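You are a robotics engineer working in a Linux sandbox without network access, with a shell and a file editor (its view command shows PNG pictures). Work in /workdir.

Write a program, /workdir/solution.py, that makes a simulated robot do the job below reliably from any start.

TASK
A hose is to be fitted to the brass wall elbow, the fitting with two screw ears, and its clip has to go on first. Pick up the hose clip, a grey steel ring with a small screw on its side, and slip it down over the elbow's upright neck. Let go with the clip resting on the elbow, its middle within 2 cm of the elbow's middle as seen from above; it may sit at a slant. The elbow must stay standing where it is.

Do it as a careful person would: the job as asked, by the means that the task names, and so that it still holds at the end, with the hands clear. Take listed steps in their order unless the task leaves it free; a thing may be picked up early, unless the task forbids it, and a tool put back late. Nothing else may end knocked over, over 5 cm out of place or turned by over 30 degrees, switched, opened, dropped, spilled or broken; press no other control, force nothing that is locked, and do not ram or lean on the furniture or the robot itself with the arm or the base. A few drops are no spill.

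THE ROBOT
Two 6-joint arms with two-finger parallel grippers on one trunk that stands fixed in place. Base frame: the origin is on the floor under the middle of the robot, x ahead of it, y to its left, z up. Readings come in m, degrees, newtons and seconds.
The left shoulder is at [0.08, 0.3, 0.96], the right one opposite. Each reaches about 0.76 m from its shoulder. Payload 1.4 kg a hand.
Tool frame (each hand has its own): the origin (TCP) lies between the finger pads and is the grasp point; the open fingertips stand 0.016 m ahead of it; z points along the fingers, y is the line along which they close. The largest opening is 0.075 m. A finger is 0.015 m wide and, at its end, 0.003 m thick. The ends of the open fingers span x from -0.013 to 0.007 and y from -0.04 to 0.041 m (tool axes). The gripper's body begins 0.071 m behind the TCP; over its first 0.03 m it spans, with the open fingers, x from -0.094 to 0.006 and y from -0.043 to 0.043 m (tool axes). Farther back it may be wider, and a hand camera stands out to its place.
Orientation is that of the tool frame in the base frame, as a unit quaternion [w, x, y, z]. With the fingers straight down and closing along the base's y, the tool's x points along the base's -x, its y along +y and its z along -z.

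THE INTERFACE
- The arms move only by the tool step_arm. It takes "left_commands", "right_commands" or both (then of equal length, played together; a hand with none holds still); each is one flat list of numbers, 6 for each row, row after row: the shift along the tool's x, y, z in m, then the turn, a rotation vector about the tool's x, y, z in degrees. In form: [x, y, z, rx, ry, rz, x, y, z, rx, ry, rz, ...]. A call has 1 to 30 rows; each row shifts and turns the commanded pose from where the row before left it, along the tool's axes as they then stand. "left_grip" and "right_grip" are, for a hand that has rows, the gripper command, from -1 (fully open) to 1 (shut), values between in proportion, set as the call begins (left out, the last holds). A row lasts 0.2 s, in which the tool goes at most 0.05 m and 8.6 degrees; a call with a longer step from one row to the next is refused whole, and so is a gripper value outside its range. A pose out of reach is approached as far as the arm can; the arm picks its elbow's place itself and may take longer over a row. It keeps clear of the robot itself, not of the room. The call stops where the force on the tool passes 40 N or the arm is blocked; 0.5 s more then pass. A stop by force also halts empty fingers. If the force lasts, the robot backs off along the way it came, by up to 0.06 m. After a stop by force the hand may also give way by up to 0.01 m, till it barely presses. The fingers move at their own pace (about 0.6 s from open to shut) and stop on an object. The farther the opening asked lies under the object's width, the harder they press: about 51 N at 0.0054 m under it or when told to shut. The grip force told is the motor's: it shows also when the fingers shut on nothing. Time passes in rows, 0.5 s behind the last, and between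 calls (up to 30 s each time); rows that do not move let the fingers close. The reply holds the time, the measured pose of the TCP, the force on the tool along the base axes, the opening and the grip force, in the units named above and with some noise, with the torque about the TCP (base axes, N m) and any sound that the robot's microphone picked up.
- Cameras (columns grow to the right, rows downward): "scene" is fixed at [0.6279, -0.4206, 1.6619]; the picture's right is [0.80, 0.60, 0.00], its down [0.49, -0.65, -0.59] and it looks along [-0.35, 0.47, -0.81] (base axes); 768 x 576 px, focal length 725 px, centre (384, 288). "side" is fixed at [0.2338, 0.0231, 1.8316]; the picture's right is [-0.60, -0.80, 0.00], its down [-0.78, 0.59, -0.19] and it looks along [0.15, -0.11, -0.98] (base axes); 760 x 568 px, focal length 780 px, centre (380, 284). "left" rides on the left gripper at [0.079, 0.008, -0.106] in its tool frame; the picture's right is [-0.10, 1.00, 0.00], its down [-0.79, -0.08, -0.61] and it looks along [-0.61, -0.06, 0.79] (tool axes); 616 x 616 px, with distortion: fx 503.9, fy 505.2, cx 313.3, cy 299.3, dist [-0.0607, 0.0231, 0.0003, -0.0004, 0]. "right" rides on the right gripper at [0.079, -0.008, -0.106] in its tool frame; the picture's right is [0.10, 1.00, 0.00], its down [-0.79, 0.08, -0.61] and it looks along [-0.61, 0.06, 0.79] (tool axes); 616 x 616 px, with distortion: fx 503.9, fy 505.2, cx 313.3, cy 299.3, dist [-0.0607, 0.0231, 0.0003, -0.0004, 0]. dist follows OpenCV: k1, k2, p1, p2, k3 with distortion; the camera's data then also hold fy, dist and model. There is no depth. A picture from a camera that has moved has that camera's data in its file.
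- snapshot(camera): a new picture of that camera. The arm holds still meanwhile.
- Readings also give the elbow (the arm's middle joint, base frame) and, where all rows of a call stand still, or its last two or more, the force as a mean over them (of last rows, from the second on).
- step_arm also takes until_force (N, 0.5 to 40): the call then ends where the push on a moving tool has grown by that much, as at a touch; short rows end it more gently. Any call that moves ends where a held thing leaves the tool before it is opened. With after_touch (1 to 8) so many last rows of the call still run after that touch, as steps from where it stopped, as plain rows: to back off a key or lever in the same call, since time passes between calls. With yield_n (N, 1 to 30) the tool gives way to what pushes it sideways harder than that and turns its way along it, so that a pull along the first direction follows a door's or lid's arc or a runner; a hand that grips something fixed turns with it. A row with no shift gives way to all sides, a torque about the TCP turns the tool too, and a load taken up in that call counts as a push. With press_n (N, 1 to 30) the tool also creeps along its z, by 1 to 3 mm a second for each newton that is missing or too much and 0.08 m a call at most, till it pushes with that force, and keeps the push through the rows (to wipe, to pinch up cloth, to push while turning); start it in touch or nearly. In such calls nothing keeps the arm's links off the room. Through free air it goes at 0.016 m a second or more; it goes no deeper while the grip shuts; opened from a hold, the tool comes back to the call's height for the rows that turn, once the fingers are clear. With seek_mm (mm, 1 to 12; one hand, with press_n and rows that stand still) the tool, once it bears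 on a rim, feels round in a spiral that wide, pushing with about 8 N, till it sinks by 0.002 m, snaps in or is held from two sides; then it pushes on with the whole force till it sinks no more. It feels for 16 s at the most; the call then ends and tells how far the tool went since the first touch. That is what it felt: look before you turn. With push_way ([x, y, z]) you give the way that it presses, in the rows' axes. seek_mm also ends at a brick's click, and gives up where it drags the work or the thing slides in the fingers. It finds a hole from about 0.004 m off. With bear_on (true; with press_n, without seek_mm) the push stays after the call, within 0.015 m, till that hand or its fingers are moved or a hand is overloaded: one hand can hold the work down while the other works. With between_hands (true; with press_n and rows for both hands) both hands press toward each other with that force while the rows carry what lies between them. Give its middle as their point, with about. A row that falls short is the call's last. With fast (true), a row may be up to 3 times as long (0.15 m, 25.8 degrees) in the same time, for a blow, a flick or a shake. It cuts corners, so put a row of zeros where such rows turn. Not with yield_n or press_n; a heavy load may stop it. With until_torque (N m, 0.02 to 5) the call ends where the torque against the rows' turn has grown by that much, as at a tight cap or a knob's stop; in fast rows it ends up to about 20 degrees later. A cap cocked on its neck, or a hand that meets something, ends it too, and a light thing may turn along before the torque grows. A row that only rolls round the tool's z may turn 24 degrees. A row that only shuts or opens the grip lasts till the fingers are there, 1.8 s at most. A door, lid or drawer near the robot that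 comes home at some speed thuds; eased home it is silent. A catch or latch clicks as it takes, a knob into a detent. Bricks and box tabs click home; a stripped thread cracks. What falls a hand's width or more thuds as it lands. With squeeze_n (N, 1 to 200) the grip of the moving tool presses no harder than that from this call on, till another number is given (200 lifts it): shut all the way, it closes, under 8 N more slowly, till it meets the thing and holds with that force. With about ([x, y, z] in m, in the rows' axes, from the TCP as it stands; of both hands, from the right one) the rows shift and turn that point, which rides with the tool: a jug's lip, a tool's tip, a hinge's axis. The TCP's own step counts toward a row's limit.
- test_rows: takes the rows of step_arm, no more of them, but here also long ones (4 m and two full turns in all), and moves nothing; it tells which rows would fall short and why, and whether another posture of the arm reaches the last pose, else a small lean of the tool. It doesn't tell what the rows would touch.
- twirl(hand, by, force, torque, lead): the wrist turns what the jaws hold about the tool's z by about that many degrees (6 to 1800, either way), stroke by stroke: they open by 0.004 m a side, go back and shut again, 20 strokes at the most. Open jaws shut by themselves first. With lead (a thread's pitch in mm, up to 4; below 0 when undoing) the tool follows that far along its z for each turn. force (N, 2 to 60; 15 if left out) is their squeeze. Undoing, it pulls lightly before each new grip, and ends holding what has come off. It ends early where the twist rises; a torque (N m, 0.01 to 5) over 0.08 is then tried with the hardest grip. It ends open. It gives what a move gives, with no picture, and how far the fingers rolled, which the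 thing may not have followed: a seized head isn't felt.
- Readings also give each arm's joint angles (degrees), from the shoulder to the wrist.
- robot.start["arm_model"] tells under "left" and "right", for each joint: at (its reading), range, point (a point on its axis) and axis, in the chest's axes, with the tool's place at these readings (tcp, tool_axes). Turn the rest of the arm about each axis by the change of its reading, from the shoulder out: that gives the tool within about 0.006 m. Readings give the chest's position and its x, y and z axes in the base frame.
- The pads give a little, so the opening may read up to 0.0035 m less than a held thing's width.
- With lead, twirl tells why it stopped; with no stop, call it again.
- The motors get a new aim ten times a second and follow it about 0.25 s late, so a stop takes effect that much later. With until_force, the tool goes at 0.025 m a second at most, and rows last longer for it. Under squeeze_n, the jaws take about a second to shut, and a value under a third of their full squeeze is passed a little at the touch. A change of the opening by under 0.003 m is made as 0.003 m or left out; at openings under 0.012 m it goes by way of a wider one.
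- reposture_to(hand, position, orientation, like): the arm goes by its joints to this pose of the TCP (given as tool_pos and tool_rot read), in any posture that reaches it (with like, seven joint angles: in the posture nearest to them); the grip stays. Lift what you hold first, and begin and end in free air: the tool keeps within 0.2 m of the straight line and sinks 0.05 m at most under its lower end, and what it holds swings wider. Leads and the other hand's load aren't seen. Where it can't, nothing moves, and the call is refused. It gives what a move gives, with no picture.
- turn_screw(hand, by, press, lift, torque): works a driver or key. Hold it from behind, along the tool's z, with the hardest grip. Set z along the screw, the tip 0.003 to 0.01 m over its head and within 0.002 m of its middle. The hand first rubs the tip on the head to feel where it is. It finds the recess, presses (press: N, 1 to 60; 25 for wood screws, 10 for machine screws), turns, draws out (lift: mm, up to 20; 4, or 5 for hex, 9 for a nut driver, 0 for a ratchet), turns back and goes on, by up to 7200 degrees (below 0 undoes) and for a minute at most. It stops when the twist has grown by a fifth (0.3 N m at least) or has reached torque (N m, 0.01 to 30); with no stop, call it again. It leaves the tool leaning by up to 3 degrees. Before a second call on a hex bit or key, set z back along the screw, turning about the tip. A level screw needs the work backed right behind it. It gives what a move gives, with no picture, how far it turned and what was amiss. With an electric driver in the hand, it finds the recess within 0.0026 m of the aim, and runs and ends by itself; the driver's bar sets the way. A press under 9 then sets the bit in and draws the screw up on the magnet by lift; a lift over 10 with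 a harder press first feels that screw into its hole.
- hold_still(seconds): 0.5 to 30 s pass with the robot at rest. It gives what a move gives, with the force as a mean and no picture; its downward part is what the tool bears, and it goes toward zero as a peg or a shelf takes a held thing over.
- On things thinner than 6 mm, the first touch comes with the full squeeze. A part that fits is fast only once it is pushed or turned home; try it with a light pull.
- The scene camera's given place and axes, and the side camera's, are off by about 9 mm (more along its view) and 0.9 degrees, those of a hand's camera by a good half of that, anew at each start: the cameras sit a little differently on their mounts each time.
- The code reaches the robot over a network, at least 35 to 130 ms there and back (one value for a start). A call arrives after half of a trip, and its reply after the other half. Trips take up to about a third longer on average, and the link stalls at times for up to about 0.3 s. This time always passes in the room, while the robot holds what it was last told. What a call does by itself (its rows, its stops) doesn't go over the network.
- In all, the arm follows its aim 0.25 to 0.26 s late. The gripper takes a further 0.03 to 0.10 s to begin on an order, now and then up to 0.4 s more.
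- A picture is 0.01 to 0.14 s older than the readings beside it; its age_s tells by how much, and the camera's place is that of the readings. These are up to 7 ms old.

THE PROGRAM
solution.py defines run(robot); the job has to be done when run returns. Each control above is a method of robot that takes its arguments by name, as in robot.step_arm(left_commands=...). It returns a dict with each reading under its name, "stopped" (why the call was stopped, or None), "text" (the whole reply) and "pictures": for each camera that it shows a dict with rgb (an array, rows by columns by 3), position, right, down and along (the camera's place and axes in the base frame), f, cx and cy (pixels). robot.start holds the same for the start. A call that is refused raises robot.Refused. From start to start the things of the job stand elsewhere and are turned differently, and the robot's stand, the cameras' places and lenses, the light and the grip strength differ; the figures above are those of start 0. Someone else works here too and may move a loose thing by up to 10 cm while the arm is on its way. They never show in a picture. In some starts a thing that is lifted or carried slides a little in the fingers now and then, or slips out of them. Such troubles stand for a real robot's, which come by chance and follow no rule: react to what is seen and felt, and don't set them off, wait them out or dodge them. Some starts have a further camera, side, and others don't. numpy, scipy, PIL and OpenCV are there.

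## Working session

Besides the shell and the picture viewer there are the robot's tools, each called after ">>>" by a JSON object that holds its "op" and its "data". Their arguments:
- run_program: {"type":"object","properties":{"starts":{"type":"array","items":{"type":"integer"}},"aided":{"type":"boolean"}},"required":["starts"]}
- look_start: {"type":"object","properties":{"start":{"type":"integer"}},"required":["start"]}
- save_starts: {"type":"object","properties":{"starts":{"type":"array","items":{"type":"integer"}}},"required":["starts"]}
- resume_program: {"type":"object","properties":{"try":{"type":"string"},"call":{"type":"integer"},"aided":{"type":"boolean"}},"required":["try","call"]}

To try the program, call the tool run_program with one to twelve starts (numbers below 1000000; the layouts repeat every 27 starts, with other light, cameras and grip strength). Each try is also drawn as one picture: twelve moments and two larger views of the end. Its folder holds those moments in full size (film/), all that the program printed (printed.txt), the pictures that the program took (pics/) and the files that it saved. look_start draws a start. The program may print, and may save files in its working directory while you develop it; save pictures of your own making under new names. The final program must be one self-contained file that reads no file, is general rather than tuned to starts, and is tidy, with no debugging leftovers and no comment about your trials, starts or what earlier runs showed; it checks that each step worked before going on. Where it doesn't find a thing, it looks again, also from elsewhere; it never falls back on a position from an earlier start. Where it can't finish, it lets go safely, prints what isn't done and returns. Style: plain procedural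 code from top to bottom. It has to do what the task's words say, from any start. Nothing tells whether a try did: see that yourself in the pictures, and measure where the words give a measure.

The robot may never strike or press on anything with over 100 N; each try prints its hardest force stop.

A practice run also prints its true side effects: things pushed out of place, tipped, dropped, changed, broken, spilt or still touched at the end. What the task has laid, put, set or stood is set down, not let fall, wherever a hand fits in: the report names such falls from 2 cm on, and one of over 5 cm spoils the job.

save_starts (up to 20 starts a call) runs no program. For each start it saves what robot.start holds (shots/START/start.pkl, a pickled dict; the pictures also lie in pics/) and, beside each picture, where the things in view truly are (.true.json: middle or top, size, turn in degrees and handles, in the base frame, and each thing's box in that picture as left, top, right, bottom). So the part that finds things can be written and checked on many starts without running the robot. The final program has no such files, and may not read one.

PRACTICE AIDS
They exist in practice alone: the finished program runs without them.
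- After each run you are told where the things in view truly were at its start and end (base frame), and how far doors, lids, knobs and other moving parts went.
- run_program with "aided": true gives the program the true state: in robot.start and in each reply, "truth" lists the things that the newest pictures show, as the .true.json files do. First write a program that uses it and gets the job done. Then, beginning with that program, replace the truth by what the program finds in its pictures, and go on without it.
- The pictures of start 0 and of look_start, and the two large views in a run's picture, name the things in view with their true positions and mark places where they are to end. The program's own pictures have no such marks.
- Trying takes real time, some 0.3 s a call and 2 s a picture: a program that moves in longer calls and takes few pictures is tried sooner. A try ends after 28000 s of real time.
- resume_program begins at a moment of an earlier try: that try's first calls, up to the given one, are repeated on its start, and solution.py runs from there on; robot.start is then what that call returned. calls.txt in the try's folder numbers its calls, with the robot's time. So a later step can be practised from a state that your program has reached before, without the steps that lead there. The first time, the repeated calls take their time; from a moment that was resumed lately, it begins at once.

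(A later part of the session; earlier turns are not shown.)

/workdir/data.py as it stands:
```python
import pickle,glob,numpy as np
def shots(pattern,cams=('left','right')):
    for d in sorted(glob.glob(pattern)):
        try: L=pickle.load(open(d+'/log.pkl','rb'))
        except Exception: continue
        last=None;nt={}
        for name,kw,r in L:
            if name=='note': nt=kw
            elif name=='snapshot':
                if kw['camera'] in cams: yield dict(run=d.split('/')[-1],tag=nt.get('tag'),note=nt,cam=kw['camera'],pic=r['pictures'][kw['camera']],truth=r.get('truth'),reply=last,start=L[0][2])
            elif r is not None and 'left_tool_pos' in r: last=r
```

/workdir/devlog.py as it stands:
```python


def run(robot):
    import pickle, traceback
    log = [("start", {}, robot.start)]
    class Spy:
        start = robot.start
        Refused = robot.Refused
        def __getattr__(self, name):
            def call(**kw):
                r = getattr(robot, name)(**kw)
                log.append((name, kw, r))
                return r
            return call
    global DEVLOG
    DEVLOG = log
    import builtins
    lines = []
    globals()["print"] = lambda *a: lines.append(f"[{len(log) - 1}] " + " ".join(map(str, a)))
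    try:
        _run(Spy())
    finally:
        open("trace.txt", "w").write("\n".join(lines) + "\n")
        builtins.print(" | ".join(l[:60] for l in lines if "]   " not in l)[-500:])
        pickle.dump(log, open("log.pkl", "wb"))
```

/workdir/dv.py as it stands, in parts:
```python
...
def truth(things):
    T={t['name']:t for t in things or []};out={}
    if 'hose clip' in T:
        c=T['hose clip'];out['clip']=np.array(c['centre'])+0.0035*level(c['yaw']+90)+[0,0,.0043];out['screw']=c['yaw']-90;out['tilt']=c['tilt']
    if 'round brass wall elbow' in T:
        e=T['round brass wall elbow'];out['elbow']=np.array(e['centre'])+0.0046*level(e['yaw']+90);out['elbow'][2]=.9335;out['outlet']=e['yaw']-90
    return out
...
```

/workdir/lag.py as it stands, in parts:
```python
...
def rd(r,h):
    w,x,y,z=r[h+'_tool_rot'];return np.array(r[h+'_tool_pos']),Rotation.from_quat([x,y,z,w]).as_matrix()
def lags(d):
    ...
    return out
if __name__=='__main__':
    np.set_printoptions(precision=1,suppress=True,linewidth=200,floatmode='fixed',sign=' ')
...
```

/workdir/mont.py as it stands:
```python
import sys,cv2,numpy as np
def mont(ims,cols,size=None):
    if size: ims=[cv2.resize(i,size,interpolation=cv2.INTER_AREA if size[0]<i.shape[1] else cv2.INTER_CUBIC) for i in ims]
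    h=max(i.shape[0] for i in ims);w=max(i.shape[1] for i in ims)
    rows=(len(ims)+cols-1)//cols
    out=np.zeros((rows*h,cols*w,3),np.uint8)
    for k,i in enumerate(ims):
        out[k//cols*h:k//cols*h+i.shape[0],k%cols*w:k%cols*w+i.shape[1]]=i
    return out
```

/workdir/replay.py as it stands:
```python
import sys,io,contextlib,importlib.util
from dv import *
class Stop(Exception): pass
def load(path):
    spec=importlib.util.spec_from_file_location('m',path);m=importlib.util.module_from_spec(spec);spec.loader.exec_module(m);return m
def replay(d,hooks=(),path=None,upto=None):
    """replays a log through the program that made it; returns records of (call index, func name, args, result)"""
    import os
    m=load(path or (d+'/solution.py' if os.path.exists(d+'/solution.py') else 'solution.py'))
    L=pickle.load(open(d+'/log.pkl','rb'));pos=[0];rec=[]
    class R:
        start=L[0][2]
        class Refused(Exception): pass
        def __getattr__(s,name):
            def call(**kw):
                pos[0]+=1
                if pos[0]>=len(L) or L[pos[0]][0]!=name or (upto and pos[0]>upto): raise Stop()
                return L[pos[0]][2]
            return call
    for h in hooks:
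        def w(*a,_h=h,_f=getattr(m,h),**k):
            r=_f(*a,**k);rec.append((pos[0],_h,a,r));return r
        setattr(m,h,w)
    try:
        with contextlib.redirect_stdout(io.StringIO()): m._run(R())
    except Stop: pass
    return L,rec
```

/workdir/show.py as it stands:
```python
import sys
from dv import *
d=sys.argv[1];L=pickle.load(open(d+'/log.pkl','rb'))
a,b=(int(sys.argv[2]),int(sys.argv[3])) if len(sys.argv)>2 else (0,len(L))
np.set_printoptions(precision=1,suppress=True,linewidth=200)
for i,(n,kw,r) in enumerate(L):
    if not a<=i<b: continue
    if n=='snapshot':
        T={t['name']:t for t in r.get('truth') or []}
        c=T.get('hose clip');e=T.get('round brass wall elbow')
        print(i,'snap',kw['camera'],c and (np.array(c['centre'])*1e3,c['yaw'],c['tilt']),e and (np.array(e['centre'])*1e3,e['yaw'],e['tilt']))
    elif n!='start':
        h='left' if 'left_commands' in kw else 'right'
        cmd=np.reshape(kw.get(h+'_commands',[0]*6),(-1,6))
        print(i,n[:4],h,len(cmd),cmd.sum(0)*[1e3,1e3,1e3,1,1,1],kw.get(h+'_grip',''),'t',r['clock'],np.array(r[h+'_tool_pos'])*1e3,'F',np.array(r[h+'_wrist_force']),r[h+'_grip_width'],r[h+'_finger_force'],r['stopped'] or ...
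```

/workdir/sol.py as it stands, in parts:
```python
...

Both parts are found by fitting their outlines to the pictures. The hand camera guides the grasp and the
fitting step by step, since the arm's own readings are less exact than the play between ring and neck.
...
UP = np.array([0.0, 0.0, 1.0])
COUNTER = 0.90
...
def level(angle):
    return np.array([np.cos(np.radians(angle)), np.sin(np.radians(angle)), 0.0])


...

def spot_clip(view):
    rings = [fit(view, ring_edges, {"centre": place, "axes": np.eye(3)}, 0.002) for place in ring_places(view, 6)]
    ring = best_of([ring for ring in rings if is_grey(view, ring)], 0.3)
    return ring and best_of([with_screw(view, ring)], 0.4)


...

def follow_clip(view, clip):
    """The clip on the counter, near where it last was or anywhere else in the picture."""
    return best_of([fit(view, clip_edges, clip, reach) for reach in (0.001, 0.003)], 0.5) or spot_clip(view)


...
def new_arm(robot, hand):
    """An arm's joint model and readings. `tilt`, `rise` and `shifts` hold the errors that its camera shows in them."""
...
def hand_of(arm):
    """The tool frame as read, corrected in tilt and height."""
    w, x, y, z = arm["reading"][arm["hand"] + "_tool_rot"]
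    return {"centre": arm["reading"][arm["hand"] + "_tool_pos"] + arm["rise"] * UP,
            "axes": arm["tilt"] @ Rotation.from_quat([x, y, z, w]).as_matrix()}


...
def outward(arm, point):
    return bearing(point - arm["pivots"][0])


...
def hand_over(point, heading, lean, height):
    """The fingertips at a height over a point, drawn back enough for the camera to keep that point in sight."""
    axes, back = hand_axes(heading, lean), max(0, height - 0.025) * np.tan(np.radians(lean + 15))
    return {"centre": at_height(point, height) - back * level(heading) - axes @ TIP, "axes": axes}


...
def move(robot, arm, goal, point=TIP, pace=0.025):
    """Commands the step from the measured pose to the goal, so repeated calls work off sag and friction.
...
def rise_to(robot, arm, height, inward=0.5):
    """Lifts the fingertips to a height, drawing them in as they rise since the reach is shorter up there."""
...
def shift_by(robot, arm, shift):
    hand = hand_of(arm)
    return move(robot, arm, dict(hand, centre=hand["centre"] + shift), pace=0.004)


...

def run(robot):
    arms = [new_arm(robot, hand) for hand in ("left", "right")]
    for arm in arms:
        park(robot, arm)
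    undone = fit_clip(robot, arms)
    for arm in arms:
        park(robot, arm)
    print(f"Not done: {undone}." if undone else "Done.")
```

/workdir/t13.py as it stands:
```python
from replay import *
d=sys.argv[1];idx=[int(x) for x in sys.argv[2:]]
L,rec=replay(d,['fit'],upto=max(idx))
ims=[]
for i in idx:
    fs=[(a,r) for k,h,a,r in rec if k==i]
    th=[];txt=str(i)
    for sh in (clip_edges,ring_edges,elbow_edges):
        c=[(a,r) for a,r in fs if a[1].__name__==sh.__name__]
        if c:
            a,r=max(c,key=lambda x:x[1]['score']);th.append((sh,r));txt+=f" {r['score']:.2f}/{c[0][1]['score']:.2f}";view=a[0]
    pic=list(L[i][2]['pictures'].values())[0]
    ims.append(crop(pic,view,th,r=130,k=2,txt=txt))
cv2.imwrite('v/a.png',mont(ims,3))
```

```bash
cd /workdir && OMP_NUM_THREADS=1 python lag.py runs/013_start16 60 125 | cut -c1-190; OMP_NUM_THREADS=1 python show.py runs/013_start16 60 180 | grep snap | awk 'NR%3==0' | cut -c1-120
```

```text
61 l cmd [-0.1 -7.9  0.5  7.4 -0.0 -0.1] got [-0.0 -6.2  1.3  7.7  0.2 -0.1] lag [-0.2 -1.2 -0.2  0.2  0.0 -0.3] [  1.2   2.4  11.8] 
62 l cmd [-0.0 -2.3 -0.6  2.9 -0.0 -0.0] got [ 0.0 -2.4 -0.4  2.7  0.0  0.0] lag [-0.3 -1.1 -0.4  0.4 -0.0 -0.4] [  0.8   3.2  11.5] 
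64 l cmd [-13.7   4.2  -6.1  -3.7  10.7  18.3] got [-13.6   3.1  -7.0  -2.7  10.4  17.7] lag [-0.4  0.0  0.6 -0.6  0.3  0.3] [ 1.7  4.1 -2.7] 
66 l cmd [-0.5  3.6 -2.7  2.2 -0.5  0.9] got [-0.5  2.5 -1.0  0.9 -0.2  1.1] lag [-0.3  1.2 -1.1  0.7 -0.1  0.1] [ 1.2  2.9 -5.8] 
68 l cmd [ 0.2  0.4  1.9 -2.3  0.1  0.2] got [ 0.1  0.8  0.6 -1.3  0.1  0.2] lag [-0.2  0.8  0.1 -0.3  0.0  0.2] [ 1.1  1.6 -8.0] 
70 l cmd [ 0.4  4.3 -6.1  1.8  0.2  0.4] got [ 0.2  3.9 -4.6  0.8 -0.1  0.3] lag [ 0.1  1.1 -1.3  0.7  0.4  0.2] [ 0.6 -0.2 -4.5] 
72 l cmd [ 0.2 -5.5 10.5 -5.0  0.1  0.2] got [ 0.1 -4.1  8.9 -5.4  0.4  0.1] lag [ 0.1 -0.3  0.3  1.2  0.1  0.3] [-5.5 -0.2 -0.7] 
74 l cmd [ 0.3 -1.4  2.1 -0.8  0.2  0.2] got [ 0.3 -1.1  1.8 -0.3  0.3  0.2] lag [ 0.1 -0.6  0.7  0.7 -0.1  0.3] [-4.9 -1.0  0.4] 
76 l cmd [ 0.1  0.2 -0.7  0.5  0.1  0.1] got [-0.0  0.3 -0.4  0.4 -0.0  0.0] lag [ 0.3 -0.6  0.3  0.8 -0.0  0.4] [-4.7 -2.3  2.7] 
78 l cmd [ 0.2 -0.0 -0.3  0.3  0.1  0.2] got [ 0.3 -0.1  0.0  1.0  0.2  0.2] lag [ 0.2 -0.5  0.0  0.2 -0.1  0.4] [-1.1 -2.1  4.6] 
80 l cmd [-0.1  2.1 -4.3  2.2 -0.0 -0.1] got [ 0.0  0.3 -3.1  1.5 -0.1  0.0] lag [ 0.1  1.2 -1.2  0.8 -0.0  0.3] [ 0.1 -1.0 -6.3] 
82 l cmd [-0.2 -1.5  3.7 -2.2 -0.1 -0.2] got [-0.1 -0.1  1.9 -0.8  0.0  0.1] lag [-0.1 -0.2  0.7 -0.6 -0.2  0.0] [ 0.4  0.2 -1.4] 
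84 l cmd [-0.2  0.1 -0.4  0.3 -0.1 -0.2] got [-0.2 -0.1  0.4 -0.2  0.0 -0.1] lag [-0.2  0.1 -0.1 -0.2 -0.3 -0.1] [ 1.2  0.4  0.4] 
86 l cmd [-0.2  0.3 -0.8  0.5 -0.1 -0.2] got [-0.0  0.3 -1.0  0.6  0.0  0.1] lag [-0.4  0.1  0.0 -0.2 -0.5 -0.4] [ 1.3  2.1 -0.6] 
88 l cmd [-0.2  0.1 -0.2  0.1 -0.1 -0.2] got [-0.1  0.0 -0.3  0.0 -0.0 -0.1] lag [-0.5  0.2  0.1 -0.2 -0.6 -0.4] [ 1.0  3.1 -2.2] 
90 l cmd [-0.0  0.6 -0.8  0.2 -0.0 -0.0] got [ 0.0  0.4 -0.8  0.1  0.0 -0.0] lag [-0.5  0.4  0.2 -0.1 -0.6 -0.4] [ 0.7  3.3 -4.2] 
92 l cmd [-0.1 -0.6  1.4 -0.8 -0.0 -0.0] got [-0.1 -0.1  0.6 -0.4 -0.1 -0.1] lag [-0.4 -0.1  0.9 -0.5 -0.6 -0.4] [-0.0  2.9 -3.3] 
94 l cmd [ 0.2  1.0 -1.6  0.6  0.1  0.2] got [-0.0  0.5 -0.9  0.4 -0.0 -0.0] lag [-0.2  0.4  0.2 -0.4 -0.4 -0.2] [ 1.0  0.8 -4.7] 
96 l cmd [ 0.2 -0.3  0.7 -0.4  0.1  0.1] got [ 0.2 -0.1  0.2 -0.1  0.1  0.0] lag [-0.2  0.3  0.7 -0.7 -0.4 -0.1] [ 0.8  0.9 -5.3] 
98 l cmd [ 0.2  1.2 -1.9  0.7  0.1  0.2] got [ 0.2  1.0 -1.1  0.3  0.0  0.0] lag [-0.1  0.5 -0.1 -0.3 -0.3  0.0] [ 1.4  0.2 -3.7] 
100 l cmd [ 0.3  1.8 -3.2  1.4  0.2  0.2] got [ 0.1  1.7 -2.9  0.9 -0.0  0.1] lag [ 0.1  0.6 -0.4  0.3 -0.1  0.2] [-0.3 -1.3 -4.1] 
102 l cmd [ 0.2 -1.2  2.2 -1.0  0.1  0.1] got [ 0.1 -0.4  1.0 -0.8  0.2  0.2] lag [ 0.1 -0.2  0.9  0.0 -0.3  0.2] [-3.0 -1.7 -3.6] 
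104 l cmd [ 0.1 -2.7  4.8 -2.1  0.0  0.0] got [ 0.0 -2.4  4.7 -3.1 -0.0 -0.1] lag [ 0.2 -0.5  1.0  1.1 -0.2  0.4] [-7.5 -0.9 -3.3] 
106 l cmd [-0.1 -2.5  4.3 -1.7 -0.0 -0.0] got [ 0.0 -2.3  4.1 -1.4  0.1  0.0] lag [ 0.1 -0.7  1.1  0.7 -0.3  0.3] [-6.7 -0.3 -1.8] 
108 l cmd [-0.0 -0.3  1.4 -1.1 -0.0 -0.0] got [-0.0 -0.4  0.8 -0.7 -0.1  0.0] lag [ 0.1 -0.6  1.7  0.3 -0.2  0.3] [-7.1 -0.0 -5.5] 
110 l cmd [-0.1 -0.3  1.4 -1.1 -0.0 -0.0] got [ 0.0 -1.0  2.0 -1.6  0.1 -0.0] lag [-0.0  0.1  1.2  0.8 -0.3  0.3] [-7.1  0.6 -9.4] 
112 l cmd [-0.2 -0.9  1.2 -0.3 -0.1 -0.1] got [-0.0 -0.4  0.8 -0.5  0.0 -0.0] lag [-0.2 -0.4  1.5  1.0 -0.4  0.1] [-8.7  2.2 -7.5] 
114 l cmd [-0.2 -1.1  2.9 -1.8 -0.1 -0.2] got [-0.1 -1.3  2.7 -2.1  0.1  0.1] lag [-0.3 -0.2  1.7  1.4 -0.6 -0.1] [-10.8   3.2 -11.2] 
116 l cmd [-0.3 -1.7  3.8 -2.1 -0.1 -0.2] got [-0.3 -2.3  4.3 -2.5 -0.1 -0.3] lag [-0.2  0.4  1.2  1.8 -0.6 -0.0] [-11.0   3.0 -14.5] 
118 l cmd [-0.0  1.1 -7.2  6.2 -0.0 -0.0] got [-0.1  0.9 -5.8  7.6 -0.1  0.1] lag [-0.2  0.6 -0.2  0.3 -0.6 -0.1] [-0.2  0.3 -4.1] 
120 l cmd [ -1.3 -12.2  21.7 -20.4  -3.7  -0.1] got [ -1.2 -10.5  20.2 -19.2  -3.9  -0.0] lag [-0.3 -1.1  1.3 -1.0 -0.3 -0.2] [-0.9  2.4  4.3] 
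122 l cmd [  0.8   6.6 -14.5  14.9   2.6  -1.0] got [  0.3   5.2 -13.9  14.3   1.9  -0.9] lag [ 0.2  0.2  0.6 -0.3  0.3 -0.3] [-0.7 -0.6 -5.1] 
124 l cmd [ 0.6  0.4  2.7 -3.1  0.3  0.4] got [ 0.6  0.5  2.0 -2.2  0.4  0.1] lag [ 0.2  0.1  1.3 -1.2  0.3 -0.0] [-0.1 -0.5 -7.0] 
65 snap left (array([616., 177., 984.]), 162.0, 4) (array([623., 172., 917.]), 69.0, 0)
71 snap left (array([631., 178., 944.]), 168.0, 3) (array([623., 172., 917.]), 69.0, 0)
77 snap left (array([621., 178., 938.]), 168.0, 3) (array([623., 173., 917.]), 69.0, 1)
83 snap left (array([618., 175., 941.]), 168.0, 4) (array([622., 171., 917.]), 71.0, 0)
89 snap left (array([619., 176., 944.]), 168.0, 3) (array([622., 171., 917.]), 71.0, 0)
95 snap left (array([622., 177., 942.]), 168.0, 3) (array([622., 171., 917.]), 71.0, 0)
101 snap left (array([628., 175., 939.]), 168.0, 3) (array([622., 171., 917.]), 71.0, 0)
107 snap left (array([620., 176., 938.]), 168.0, 3) (array([621., 171., 917.]), 71.0, 1)
113 snap left (array([620., 175., 939.]), 168.0, 2) (array([621., 172., 917.]), 71.0, 1)
119 snap left (array([604., 180., 951.]), 168.0, 3) (array([609., 175., 917.]), 66.0, 0)
125 snap left (array([604., 182., 958.]), 167.0, 4) (array([609., 175., 917.]), 66.0, 0)
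131 snap left (array([607., 178., 940.]), 167.0, 4) (array([609., 175., 917.]), 66.0, 0)
137 snap left (array([606., 180., 939.]), 167.0, 3) (array([609., 175., 917.]), 66.0, 0)
143 snap left (array([606., 182., 938.]), 167.0, 3) (array([608., 175., 917.]), 66.0, 0)
149 snap left (array([606., 182., 944.]), 167.0, 3) (array([608., 175., 917.]), 66.0, 0)
155 snap left (array([606., 182., 944.]), 167.0, 3) (array([608., 175., 917.]), 66.0, 0)
161 snap left (array([608., 181., 939.]), 167.0, 4) (array([608., 175., 917.]), 66.0, 0)
167 snap left (array([606., 181., 939.]), 167.0, 4) (array([608., 175., 917.]), 66.0, 1)
173 snap left (array([606., 181., 931.]), 167.0, 3) (array([608., 175., 917.]), 66.0, 0)
```

```bash
cd /workdir && cat > t30.py <<'E'
from dv import *
import sys
from lag import *
d=sys.argv[1];a,b=int(sys.argv[2]),int(sys.argv[3])
L=pickle.load(open(d+'/log.pkl','rb'))
np.set_printoptions(precision=1,suppress=True,linewidth=200,floatmode='fixed',sign=' ')
prev=None
for i,h,jm,dc,dm,lag,r,dp in lags(d):
    if a<=i<b and L[i+1][0]=='snapshot':
        T=truth(L[i+1][2]['truth']);p,R=rd(r,h)
        if 'clip' not in T: continue
        if prev: print(i,'cmd',(p+dp-prev[0]-prev[2])*1e3,'read',(p-prev[0])*1e3,'true',(T['clip']-prev[1])*1e3,'true-read',(T['clip']-p)*1e3,'F',np.array(r[h+'_wrist_force']),jm[1:4])
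        prev=(p,T['clip'],dp)
E
OMP_NUM_THREADS=1 python t30.py runs/013_start16 60 125
```

```text
64 cmd [  78.4  130.0    2.2] read [  77.5  129.1   16.4] true [  81.6  129.9   19.0] true-read [ 2.9 -6.2 -5.1] F [-9.7  2.2 -4.9] [ 47.9  38.5  56.9]
66 cmd [  0.3   2.6 -22.4] read [  0.9   3.8 -19.3] true [  1.1   4.0 -19.0] true-read [ 3.1 -6.1 -4.8] F [-3.0 -0.6 -1.1] [ 50.3  37.6  57.8]
68 cmd [  3.3  -2.6 -11.4] read [ 3.4 -1.3 -9.2] true [  4.0  -1.0 -11.0] true-read [ 3.7 -5.8 -6.6] F [ 7.2 -1.4  4.9] [ 51.2  38.2  56.4]
70 cmd [ 8.4 -6.0 -8.0] read [  8.9  -4.2 -11.6] true [ 10.2  -2.1 -10.0] true-read [ 5.1 -3.6 -5.0] F [-14.4   3.6  -3.9] [ 55.1  33.6  57.3]
72 cmd [-10.5   0.5  -0.9] read [-4.3  0.6 -4.6] true [-4.0  1.0 -6.0] true-read [ 5.4 -3.2 -6.4] F [ 9.2 -1.2  2.2] [ 51.0  42.4  51.9]
74 cmd [-3.9 -1.7  1.3] read [-4.5 -1.0  0.2] true [-5.0 -1.0  0.0] true-read [ 4.9 -3.2 -6.6] F [14.5 -2.7  3.4] [ 49.9  44.2  51.6]
76 cmd [-0.1 -1.3  1.5] read [-0.3  0.0 -0.8] true [-1.0  0.0  0.0] true-read [ 4.2 -3.2 -5.8] F [-5.8  3.0 -2.6] [ 50.2  43.8  51.9]
78 cmd [-0.7 -1.6  1.4] read [-4.3 -1.8 -0.5] true [-4.0 -2.0 -1.0] true-read [ 4.5 -3.4 -6.3] F [-4.4  1.9 -1.8] [ 50.0  43.9  52.9]
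80 cmd [ 4.3 -0.2  1.9] read [ 3.1 -1.3 12.8] true [ 3.0 -1.0 14.0] true-read [ 4.4 -3.1 -5.1] F [-8.4  2.3 -3.2] [ 50.4  40.8  54.4]
82 cmd [-1.8  2.5 -4.4] read [-2.2  1.3 -9.2] true [ -2.0   0.0 -10.0] true-read [ 4.6 -4.4 -5.9] F [ 5.7 -0.7  1.9] [ 50.3  42.7  53.6]
84 cmd [ 0.6  2.0  0.8] read [-0.1  1.9 -1.1] true [-1.0  0.0 -1.0] true-read [ 3.7 -6.3 -5.8] F [-7.1  1.0 -1.8] [ 50.2  43.1  53.4]
86 cmd [ 0.9  2.0  1.1] read [ 0.8  0.2  2.1] true [ 1.0  0.0  2.0] true-read [ 3.9 -6.5 -5.9] F [-9.9  2.3 -3.2] [ 50.5  42.1  54.0]
88 cmd [ 0.8  1.9 -0.1] read [ 1.1  1.0  1.5] true [ 1.0  1.0  2.0] true-read [ 3.8 -6.5 -5.4] F [-8.9  2.2 -3.2] [ 50.5  41.8  54.0]
90 cmd [ 1.6 -0.2 -1.5] read [ 1.9 -0.4  0.5] true [ 2.0  0.0  0.0] true-read [ 3.9 -6.1 -5.9] F [-8.2  1.1 -2.4] [ 51.0  41.0  54.2]
92 cmd [-0.8  0.7 -1.5] read [-0.1  1.0 -2.3] true [ 0.0  1.0 -2.0] true-read [ 4.0 -6.1 -5.6] F [ 2.7 -1.2  1.6] [ 50.9  41.6  53.8]
94 cmd [ 2.0 -2.3 -1.0] read [ 0.9 -0.2  0.3] true [ 1.0  0.0  0.0] true-read [ 4.1 -5.9 -5.9] F [-8.0  2.0 -2.2] [ 51.3  40.7  54.2]
96 cmd [-0.7 -1.2 -0.8] read [-0.5 -1.3 -0.1] true [ 0.0  0.0  0.0] true-read [ 4.6 -4.6 -5.8] F [-1.4  0.4 -0.5] [ 51.2  40.9  54.1]
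98 cmd [ 2.3 -2.7 -1.4] read [ 1.8 -2.0 -3.0] true [ 2.0  0.0 -3.0] true-read [ 4.8 -2.6 -5.8] F [-14.4   4.0  -3.8] [ 52.2  39.7  54.4]
100 cmd [ 2.9 -3.4 -0.6] read [ 4.6 -1.9 -0.2] true [ 4.0 -2.0  0.0] true-read [ 4.2 -2.7 -5.6] F [-8.5  1.6 -2.0] [ 53.9  36.8  55.3]
102 cmd [-2.5 -0.9 -0.1] read [ 0.1 -0.6 -0.5] true [ 1.0 -1.0 -1.0] true-read [ 5.1 -3.1 -6.1] F [ 6.4  0.2  2.0] [ 53.5  37.8  54.5]
104 cmd [-6.0  0.9  0.9] read [-1.5  0.1  0.6] true [-2.0  0.0  1.0] true-read [ 4.6 -3.2 -5.7] F [15.2 -2.9  5.3] [ 51.0  42.5  51.4]
106 cmd [-6.2  2.0  1.3] read [-7.0  1.4 -0.2] true [-7.0  2.0 -1.0] true-read [ 4.6 -2.6 -6.5] F [ 8.6 -1.7  3.6] [ 48.7  46.6  49.9]
108 cmd [-0.2  0.1 -4.0] read [ 0.2 -0.2 -0.3] true [ 0.0 -1.0  0.0] true-read [ 4.4 -3.4 -6.2] F [ 8.4 -1.1  4.5] [ 48.3  47.4  49.2]
110 cmd [-0.2  0.5 -4.0] read [-0.2 -0.1 -0.1] true [ 0.0  0.0  1.0] true-read [ 4.6 -3.3 -5.1] F [ 8.9 -1.7  4.2] [ 47.4  49.4  47.6]
112 cmd [-2.3  2.1  1.9] read [-0.7  0.4  0.0] true [ 0.0  0.0  0.0] true-read [ 5.3 -3.7 -5.1] F [ 8.0 -1.4  2.8] [ 46.9  50.2  47.1]
114 cmd [-2.6  2.4 -3.9] read [-0.5  1.4 -0.2] true [-1.0  1.0  0.0] true-read [ 4.8 -4.1 -4.9] F [ 7.8 -1.2  3.9] [ 45.6  52.9  45.0]
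116 cmd [-4.5  3.4 -3.8] read [-4.3  3.7 -0.4] true [-4.0  2.0 -1.0] true-read [ 5.1 -5.8 -5.5] F [10.5 -2.7  5.4] [ 43.3  57.2  42.5]
118 cmd [ 1.4 -0.1 23.5] read [-9.4  2.6 13.1] true [-11.0   2.0  13.0] true-read [ 3.5 -6.4 -5.6] F [ 0.6  0.0 -1.0] [ 44.3  51.5  50.2]
120 cmd [-0.3  2.3 16.3] read [ 0.4  0.1  7.9] true [ 1.9  0.0  9.0] true-read [ 5.0 -6.5 -4.5] F [ 8.5 -2.1  1.4] [ 33.7  71.6  31.0]
122 cmd [-2.0  1.0  1.9] read [-2.2  4.1 11.2] true [-2.9  7.0 11.0] true-read [ 4.3 -3.6 -4.7] F [-7.4  2.9 -2.3] [ 39.0  57.7  45.3]
124 cmd [  1.4  -5.1 -14.6] read [  0.8  -5.3 -12.7] true [  0.9  -5.0 -13.0] true-read [ 4.4 -3.3 -5.0] F [ 0.2  1.0  2.8] [ 39.4  59.8  43.0]
```

```bash
cd /workdir && OMP_NUM_THREADS=1 python t13.py runs/013_start16 65 67 69 71 81 83; cat t21.py
```

```text
from replay import *
import copy,types,sol
np.set_printoptions(precision=1,suppress=True,linewidth=200)
for d in sys.argv[1:]:
    cache=d+'/first.pkl'
    import os
    L=pickle.load(open(d+'/log.pkl','rb'))
    if not os.path.exists(cache):
        m=load(d+'/solution.py');pos=[0]
        class R:
            start=L[0][2]
            def __getattr__(s,name):
                def call(**kw): pos[0]+=1;return L[pos[0]][2]
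                return call
        def first(robot,arm,held,elbow):
            pickle.dump((pos[0],dict(arm,reading=None),held,elbow),open(cache,'wb'));raise Stop()
        m.see_both=first
        try:
            with contextlib.redirect_stdout(io.StringIO()): m._run(R())
        except Stop: pass
    i0,arm,held,elbow=pickle.load(open(cache,'rb'));errs=[];sc=[]
    hs=[];old=sol.follow_held
    sol.follow_held=lambda v,c:(hs.append(old(v,c)),hs[-1])[1]
    for i in range(i0,len(L)):
        n,kw,r=L[i]
        if n!='snapshot':
            arm['reading']=r
            if not holds(arm): break
            continue
        held,seen=see_both(types.SimpleNamespace(snapshot=lambda camera:r),arm,held,elbow);elbow=seen or elbow
        T=truth(r['truth']);c=carried(held,hand_of(arm))
        rel=(elbow['centre']-placed(c,UNDERSIDE/2))@yawed(bearing(c['axes'][:,0]))
        if 'clip' in T and 'elbow' in T:
            err=1e3*(rel-(T['elbow']-T['clip']+.0047*UP)@yawed(T['screw']));errs.append(err)
            sc.append((hs[-1]['score'] if hs[-1] else 0,seen['score'] if seen else 0))
            if np.abs(err).max()>2.5 or not seen or not hs[-1]: print('  ',i,err,np.round(sc[-1],2),T['tilt'])
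    sol.follow_held=old
    print(d,len(errs),'mean',np.mean(errs,0),'std',np.std(errs,0),'min scores',(100*np.min(sc,0)).round(),'median',(100*np.median(sc,0)).round())
```

View /workdir/v/a.png

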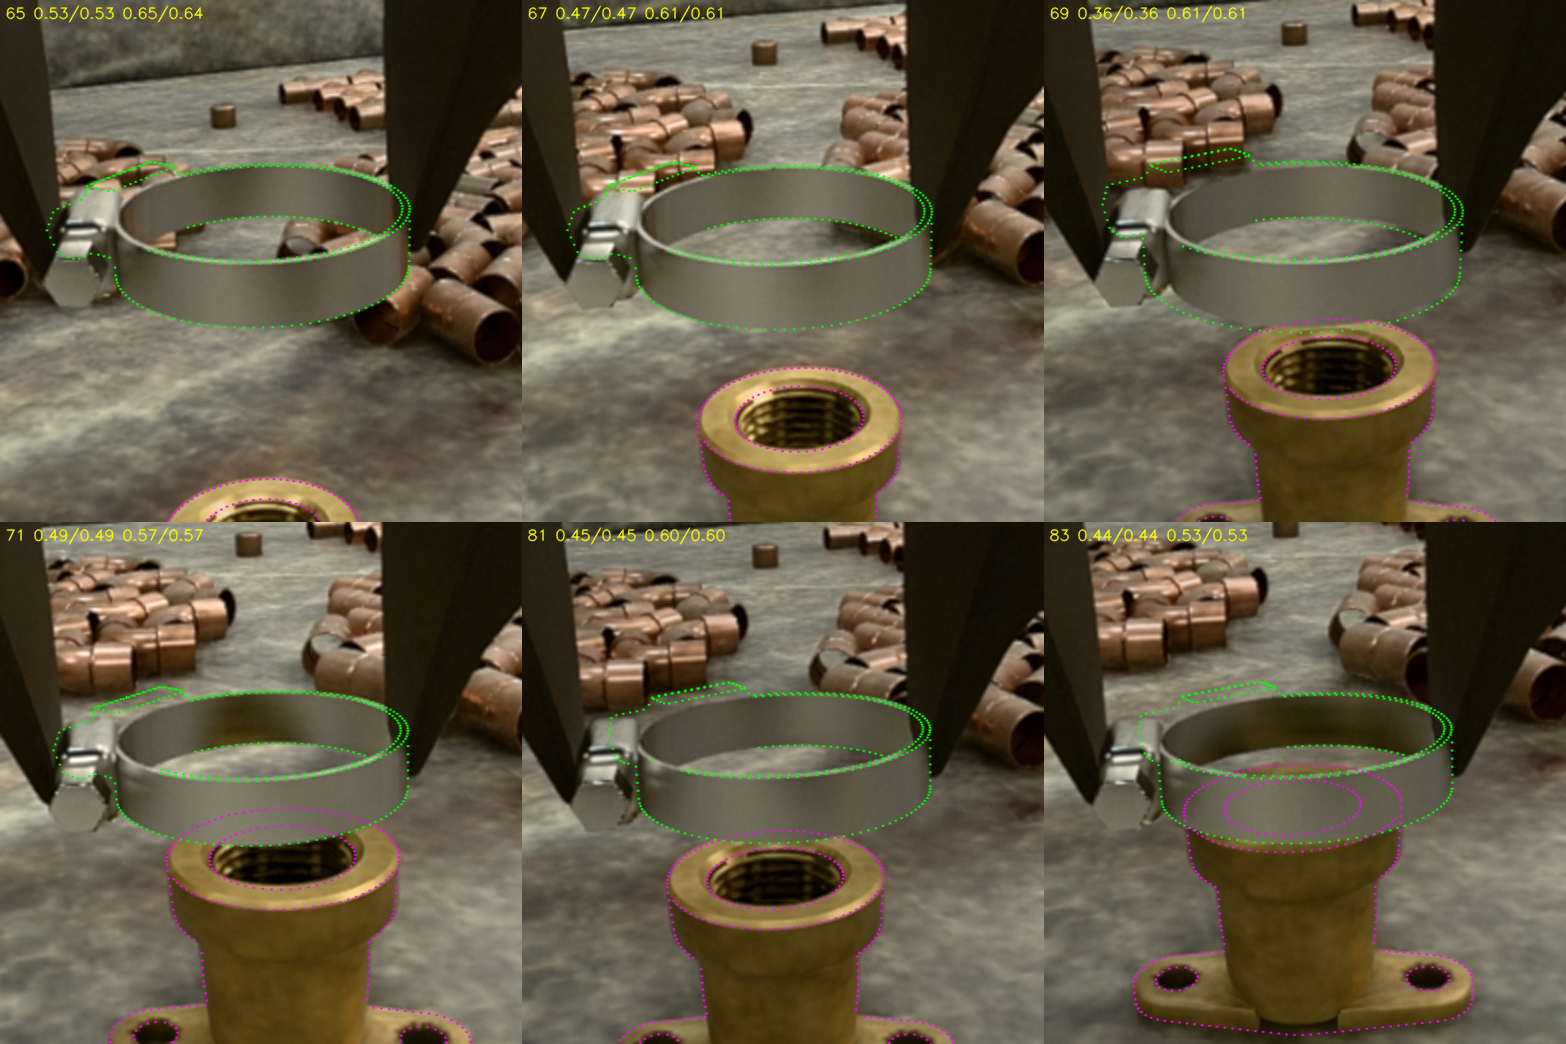

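```bash
cd /workdir && OMP_NUM_THREADS=1 python show.py runs/013_start16 10 66 | cut -c1-150; OMP_NUM_THREADS=1 python t13.py runs/013_start16 26 28 49 57 60 63
```

```text
10 snap left (array([567., -44., 906.]), 75.0, 0) (array([623., 172., 917.]), 69.0, 0)
11 step left 2 [-4.9 -2.4 39.4 -2.  -5.6 -0.8]  t 26.5 [500.5  -0.8 994.6] F [-2.2  1.5 -0.5] 0.0749 0.0 
12 snap left (array([567., -44., 906.]), 75.0, 0) (array([623., 172., 917.]), 69.0, 0)
13 step left 8 [-14.8  -0.8  44.    0.    0.    0. ]  t 28.9 [533.6 -24.  975.6] F [-9.6  6.3 -4. ] 0.0749 0.0 
14 snap left (array([579.,  36., 906.]), 126.0, 0) (array([623., 172., 917.]), 69.0, 0)
15 step left 3 [0. 0. 0. 0. 0. 0.] -1.0 t 31.8 [533.6 -24.1 975.9] F [-6.8  3.7 -2.9] 0.0749 0.1 
16 step left 9 [ 23.9  35.7 -40.2 -26.2   1.2 -30.8]  t 34.3 [500.   22.7 981.8] F [ 1.8 -0.4  0.1] 0.0749 0.1 
17 snap left (array([579.,  36., 906.]), 126.0, 0) (array([623., 172., 917.]), 69.0, 0)
18 step left 9 [-22.5   4.8  45.9   4.6   0.8   2.5]  t 36.9 [543.9  31.2 970.7] F [-8.5  5.2 -3.3] 0.0749 0.0 
19 snap left (array([579.,  36., 906.]), 126.0, 0) (array([623., 172., 917.]), 69.0, 0)
20 step left 4 [ 4.3 -1.1 18.2 -4.3 -0.3 -2.6]  t 38.5 [552.3  30.9 954.1] F [-11.9   8.7  -4.2] 0.0749 0.0 
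21 snap left (array([579.,  36., 906.]), 126.0, 0) (array([623., 172., 917.]), 69.0, 0)
22 step left 3 [0. 0. 0. 0. 0. 0.] -0.7066666666666668 t 40.1 [553.2  31.  955. ] F [-4.9  3.9 -2. ] 0.064 0.1 
23 step left 4 [-1.2 -1.6 22.8  0.   0.   0. ]  t 41.5 [564.4  33.3 936.8] F [-6.5  5.4 -2.4] 0.064 0.1 
24 snap left (array([579.,  36., 906.]), 126.0, 0) (array([623., 172., 917.]), 69.0, 0)
25 step left 2 [-2.8  0.9  6.1  3.3 -0.5  3.8]  t 42.7 [572.1  34.1 922.9] F [ 6.8 -5.1  1.3] 0.064 0.0 
26 snap left (array([579.,  36., 906.]), 126.0, 0) (array([623., 172., 917.]), 69.0, 0)
27 step left 1 [ 3.   1.3  1.6  2.2 -0.6  2.2]  t 43.8 [572.   35.3 919.7] F [10.4 -8.2  1.4] 0.064 0.1 
28 snap left (array([579.,  36., 906.]), 126.0, 0) (array([623., 172., 917.]), 69.0, 0)
29 step left 6 [-16.2  16.4 -61.4   0.    0.    0. ]  t 45.8 [548.1  49.4 976.4] F [ 9.4 -6.4  2. ] 0.064 0.1 
30 step left 3 [0. 0. 0. 0. 0. 0.] -1.0 t 47.6 [548.5  49.8 975.7] F [-2.4  1.  -1.1] 0.0749 0.0 
31 step left 6 [ 15.5  12.1 -37.   16.    3.5  22.1]  t 49.6 [ 516.5   65.4 1001. ] F [ 4.4 -4.9  1.4] 0.0749 0.0 
32 snap left (array([579.,  36., 906.]), 126.0, 0) (array([623., 172., 917.]), 69.0, 0)
33 step left 2 [-2.9 -2.7 39.   0.   0.   0. ]  t 50.8 [532.1  56.7 977.2] F [-11.4   5.9  -4.7] 0.0749 0.0 
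34 snap left (array([579.,  36., 906.]), 126.0, 0) (array([623., 172., 917.]), 69.0, 0)
35 step left 7 [-10.4   0.7  40.5   2.4   0.    4.3]  t 53.0 [562.6  41.  952. ] F [-7.4  3.8 -1.3] 0.0749 0.1 
36 snap left (array([579.,  36., 906.]), 126.0, 0) (array([623., 172., 917.]), 69.0, 0)
37 step left 3 [0. 0. 0. 0. 0. 0.] -0.7066666666666668 t 54.6 [563.1  40.6 952.5] F [-7.6  3.8 -1.6] 0.064 0.1 
38 step left 2 [ 1.5  0.8  9.8 -0.7  0.7 -1.6]  t 55.6 [567.2  37.9 943.1] F [-9.3  3.6 -2.3] 0.064 0.1 
39 snap left (array([579.,  36., 906.]), 126.0, 0) (array([623., 172., 917.]), 69.0, 0)
40 step left 3 [ 3.2  0.1 12.3 -6.3 -0.2 -8.8]  t 57.2 [572.8  40.4 935.6] F [-8.   4.7 -2.5] 0.064 0.0 
41 snap left (array([579.,  36., 906.]), 126.0, 0) (array([623., 172., 917.]), 69.0, 0)
42 step left 2 [ 1.5 -6.7  1.1  0.   0.   0. ]  t 58.4 [569.9  35.  932.7] F [-2.5  2.5  0.4] 0.064 0.0 
43 snap left (array([579.,  36., 906.]), 126.0, 0) (array([623., 172., 917.]), 69.0, 0)
44 step left 2 [ 3.5 -0.3  6.1  3.9  0.3  6. ]  t 59.6 [569.8  33.1 922.4] F [-5.5  3.3  0.7] 0.064 0.1 
45 snap left (array([579.,  36., 906.]), 126.0, 1) (array([623., 172., 917.]), 69.0, 0)
46 step left 2 [ 0.1  5.2  0.3  3.7 -0.1  3.4]  t 60.9 [572.2  36.  922.1] F [-5.2  2.5 -1.4] 0.064 0.0 
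47 snap left (array([580.,  35., 906.]), 122.0, 0) (array([623., 172., 917.]), 69.0, 0)
48 step left 2 [ 1.1  1.6  3.   2.9 -0.   4.8]  t 62.1 [573.8  37.1 920.8] F [-9.8  3.6 -2.2] 0.064 0.1 
49 snap left (array([580.,  35., 906.]), 122.0, 0) (array([623., 172., 917.]), 69.0, 0)
50 step left 1 [ 1.7 -0.6  2.5 -2.9 -0.  -3.8]  t 63.3 [574.8  38.  918.1] F [10.5 -5.   4.3] 0.064 0.0 
51 snap left (array([580.,  35., 906.]), 122.0, 0) (array([623., 172., 917.]), 69.0, 0)
52 step left 1 [ 0.2 -3.9  0.5  0.   0.   0. ]  t 64.3 [574.4  37.9 917.9] F [ 6.7 -1.6  4.1] 0.064 0.0 
53 snap left (array([580.,  35., 906.]), 122.0, 0) (array([623., 172., 917.]), 69.0, 0)
54 step left 2 [-0.6 -3.7  0.2  4.8 -0.1  7.7]  t 65.6 [573.4  32.2 918.7] F [-4.4  3.  -0.6] 0.064 0.0 
55 snap left (array([580.,  35., 906.]), 122.0, 0) (array([623., 172., 917.]), 69.0, 0)
56 step left 2 [3.6 2.2 0.8 3.6 0.6 3.9]  t 66.8 [572.3  32.  917.6] F [-10.2   4.2  -0.8] 0.064 0.1 
57 snap left (array([578.,  32., 906.]), 122.0, 0) (array([623., 172., 917.]), 69.0, 0)
58 step left 3 [0. 0. 0. 0. 0. 0.] 1.0 t 69.0 [572.2  31.7 917.6] F [ 6.1 -3.6  2.9] 0.049 25.2 
59 hold right 1 [0. 0. 0. 0. 0. 0.]  t 70.4 [ 275.4 -345.6 1013.5] F [1.  0.7 0.6] 0.0749 0.0 
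60 snap left (array([574.,  26., 906.]), 128.0, 0) (array([623., 172., 917.]), 69.0, 0)
61 step left 6 [-10.3  -7.5 -65.1   0.    0.    0. ]  t 72.4 [543.6  46.7 956.5] F [ 3.2 -2.6 -1.6] 0.049 25.4 
62 step left 2 [ -2.5  -2.9 -22.5   0.    0.    0. ]  t 73.4 [534.5  50.8 977. ] F [ 4.7 -2.5 -1. ] 0.049 25.0 
63 snap left (array([536.,  46., 965.]), 129.0, 2) (array([623., 172., 917.]), 69.0, 0)
64 step left 8 [  4.8 149.5   1.5 -19.4  -3.  -29.1]  t 75.8 [612.  179.9 993.4] F [-9.7  2.2 -4.9] 0.049 25.6 
65 snap left (array([616., 177., 984.]), 162.0, 4) (array([623., 172., 917.]), 69.0, 0)
```

View /workdir/v/a.png

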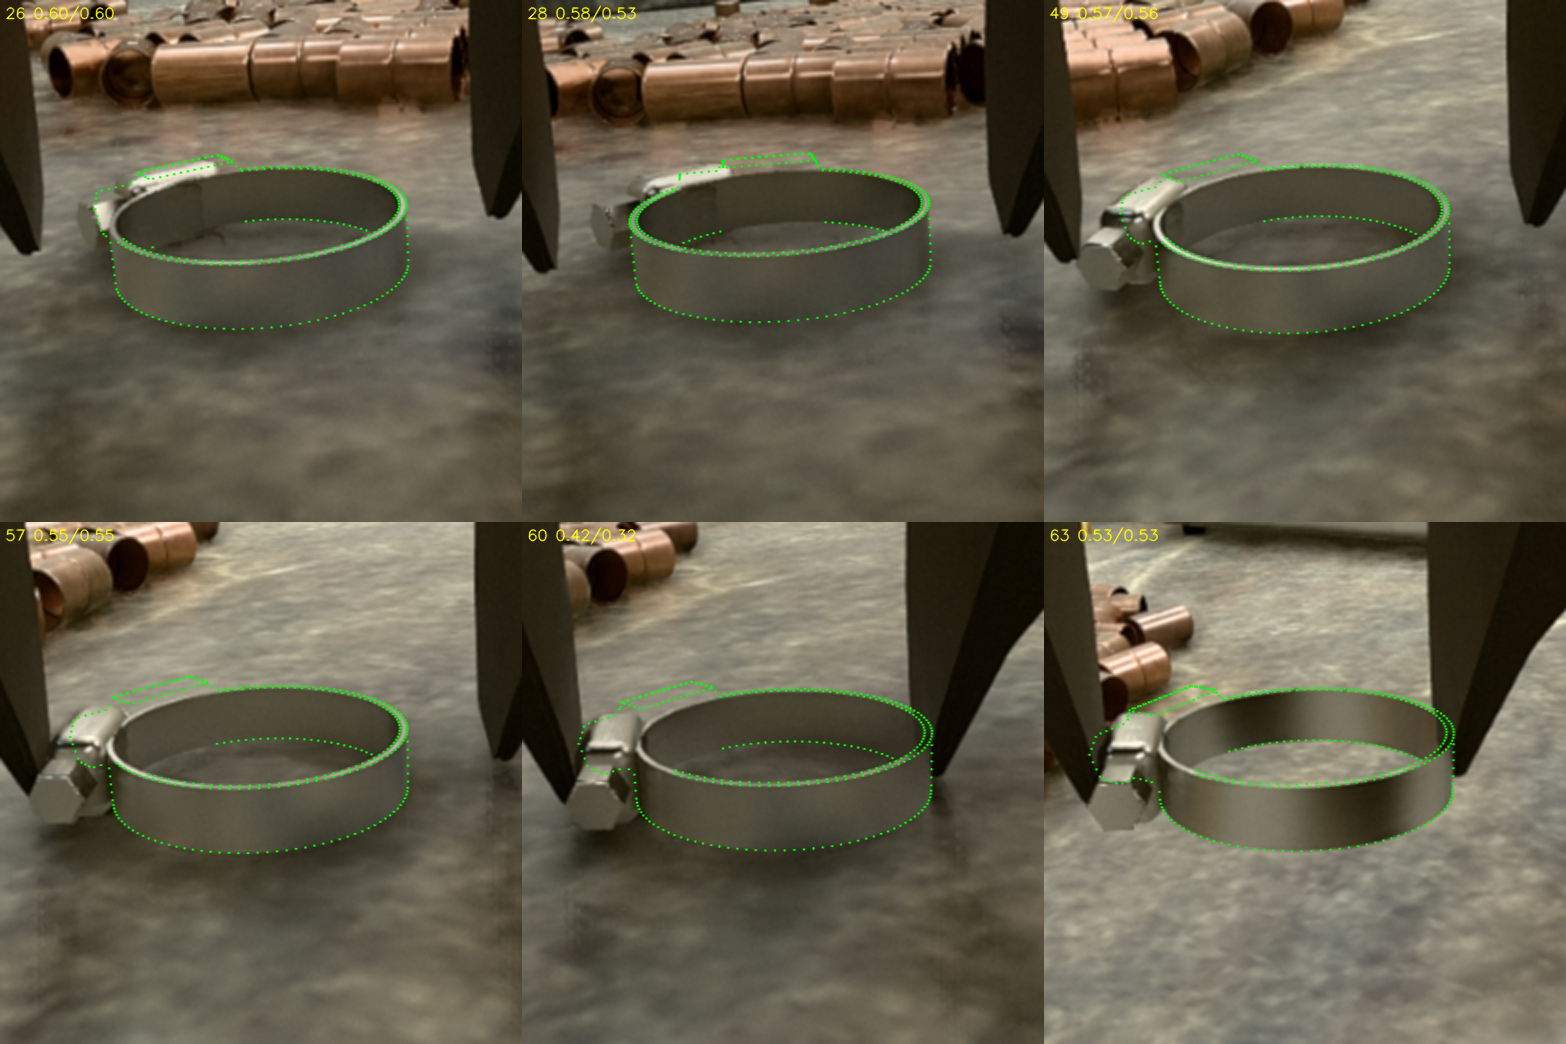

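```bash
cd /workdir
cat > t31.py <<'E'
# collect follow_clip / follow_held calls from logs
from replay import *
import glob,os
from multiprocessing import Pool
def job(d):
    L,rec=replay(d,['follow_clip','follow_held','spot_clip','look'])
    out=[]
    for i,h,a,r in rec:
        if h=='look': continue
        view=a[0];cam=L[i][1].get('camera')
        if cam not in('left','right'): continue
        out.append(dict(d=d,i=i,h=h,cam=cam,eye=view['eye'],axes=view['axes'],guess=a[1] if len(a)>1 else None,res=r,T=truth(L[i][2]['truth']),pic=L[i][2]['pictures'][cam]))
    pickle.dump(out,open(d+'/frames.pkl','wb'));return d,len(out)
if __name__=='__main__':
    ds=[d for p in sys.argv[1:] for d in sorted(glob.glob(p)) if os.path.exists(d+'/log.pkl') and not os.path.exists(d+'/frames.pkl')]
    print(list(Pool(2).imap(job,ds)))
E
time OMP_NUM_THREADS=1 python t31.py 'runs/012_*' 'runs/013_*'; du -sh runs; df -h . | tail -1
```

```text
[('runs/012_start10', 18), ('runs/012_start11', 29), ('runs/012_start12', 16), ('runs/012_start13', 25), ('runs/012_start14', 19), ('runs/012_start4', 22), ('runs/012_start6', 32), ('runs/012_start7', 22), ('runs/012_start8', 30), ('runs/012_start9', 25), ('runs/013_start15', 128), ('runs/013_start16', 82), ('runs/013_start17', 26), ('runs/013_start18', 23), ('runs/013_start19', 22), ('runs/013_start20', 31), ('runs/013_start21', 26), ('runs/013_start22', 23), ('runs/013_start23', 32), ('runs/013_start24', 29), ('runs/013_start25', 19), ('runs/013_start26', 27)]
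3.8G	runs
/dev/vda        252G  6.6G   75G   9% /
real	4m54.902s
user	9m25.578s
sys	0m3.954s
```

```bash
cd /workdir && cat > exp2.py <<'E'

def _run(robot):
    arms = [new_arm(robot, hand) for hand in ("left", "right")]
    arm = arms[0]
    rng = np.random.default_rng(1)
    for point, lean in (((0.60, 0.15), 34), ((0.46, 0.2), 24)):
        p = np.array([*point, COUNTER])
        h = hand_over(p, outward(arm, p), lean, 0)
        goal = dict(h, centre=h["centre"] + 0.075 * UP)
        move(robot, arm, dict(h, centre=h["centre"] + 0.075 * UP - 0.05 * level(outward(arm, p))))
        move(robot, arm, goal)
        a = level(outward(arm, p)); s = np.cross(UP, a)
        for k in range(45):
            off = goal["centre"] - hand_of(arm)["centre"]
            step = 0.4 * off + (rng.normal(size=3) * [0.003, 0.003, 0.004] * (rng.random(3) < 0.7)) @ np.array([a, s, UP])
            shift_by(robot, arm, step)
            for t in (0.5, 0.5, 2.0):
                arm["reading"] = robot.hold_still(seconds=t)
        rise_to(robot, arm, 0.1)
E
(sed 's/^def run(robot)/def _run0(robot)/' sol.py; cat exp2.py devlog.py) > solution.py
```

```text
(no output)
```

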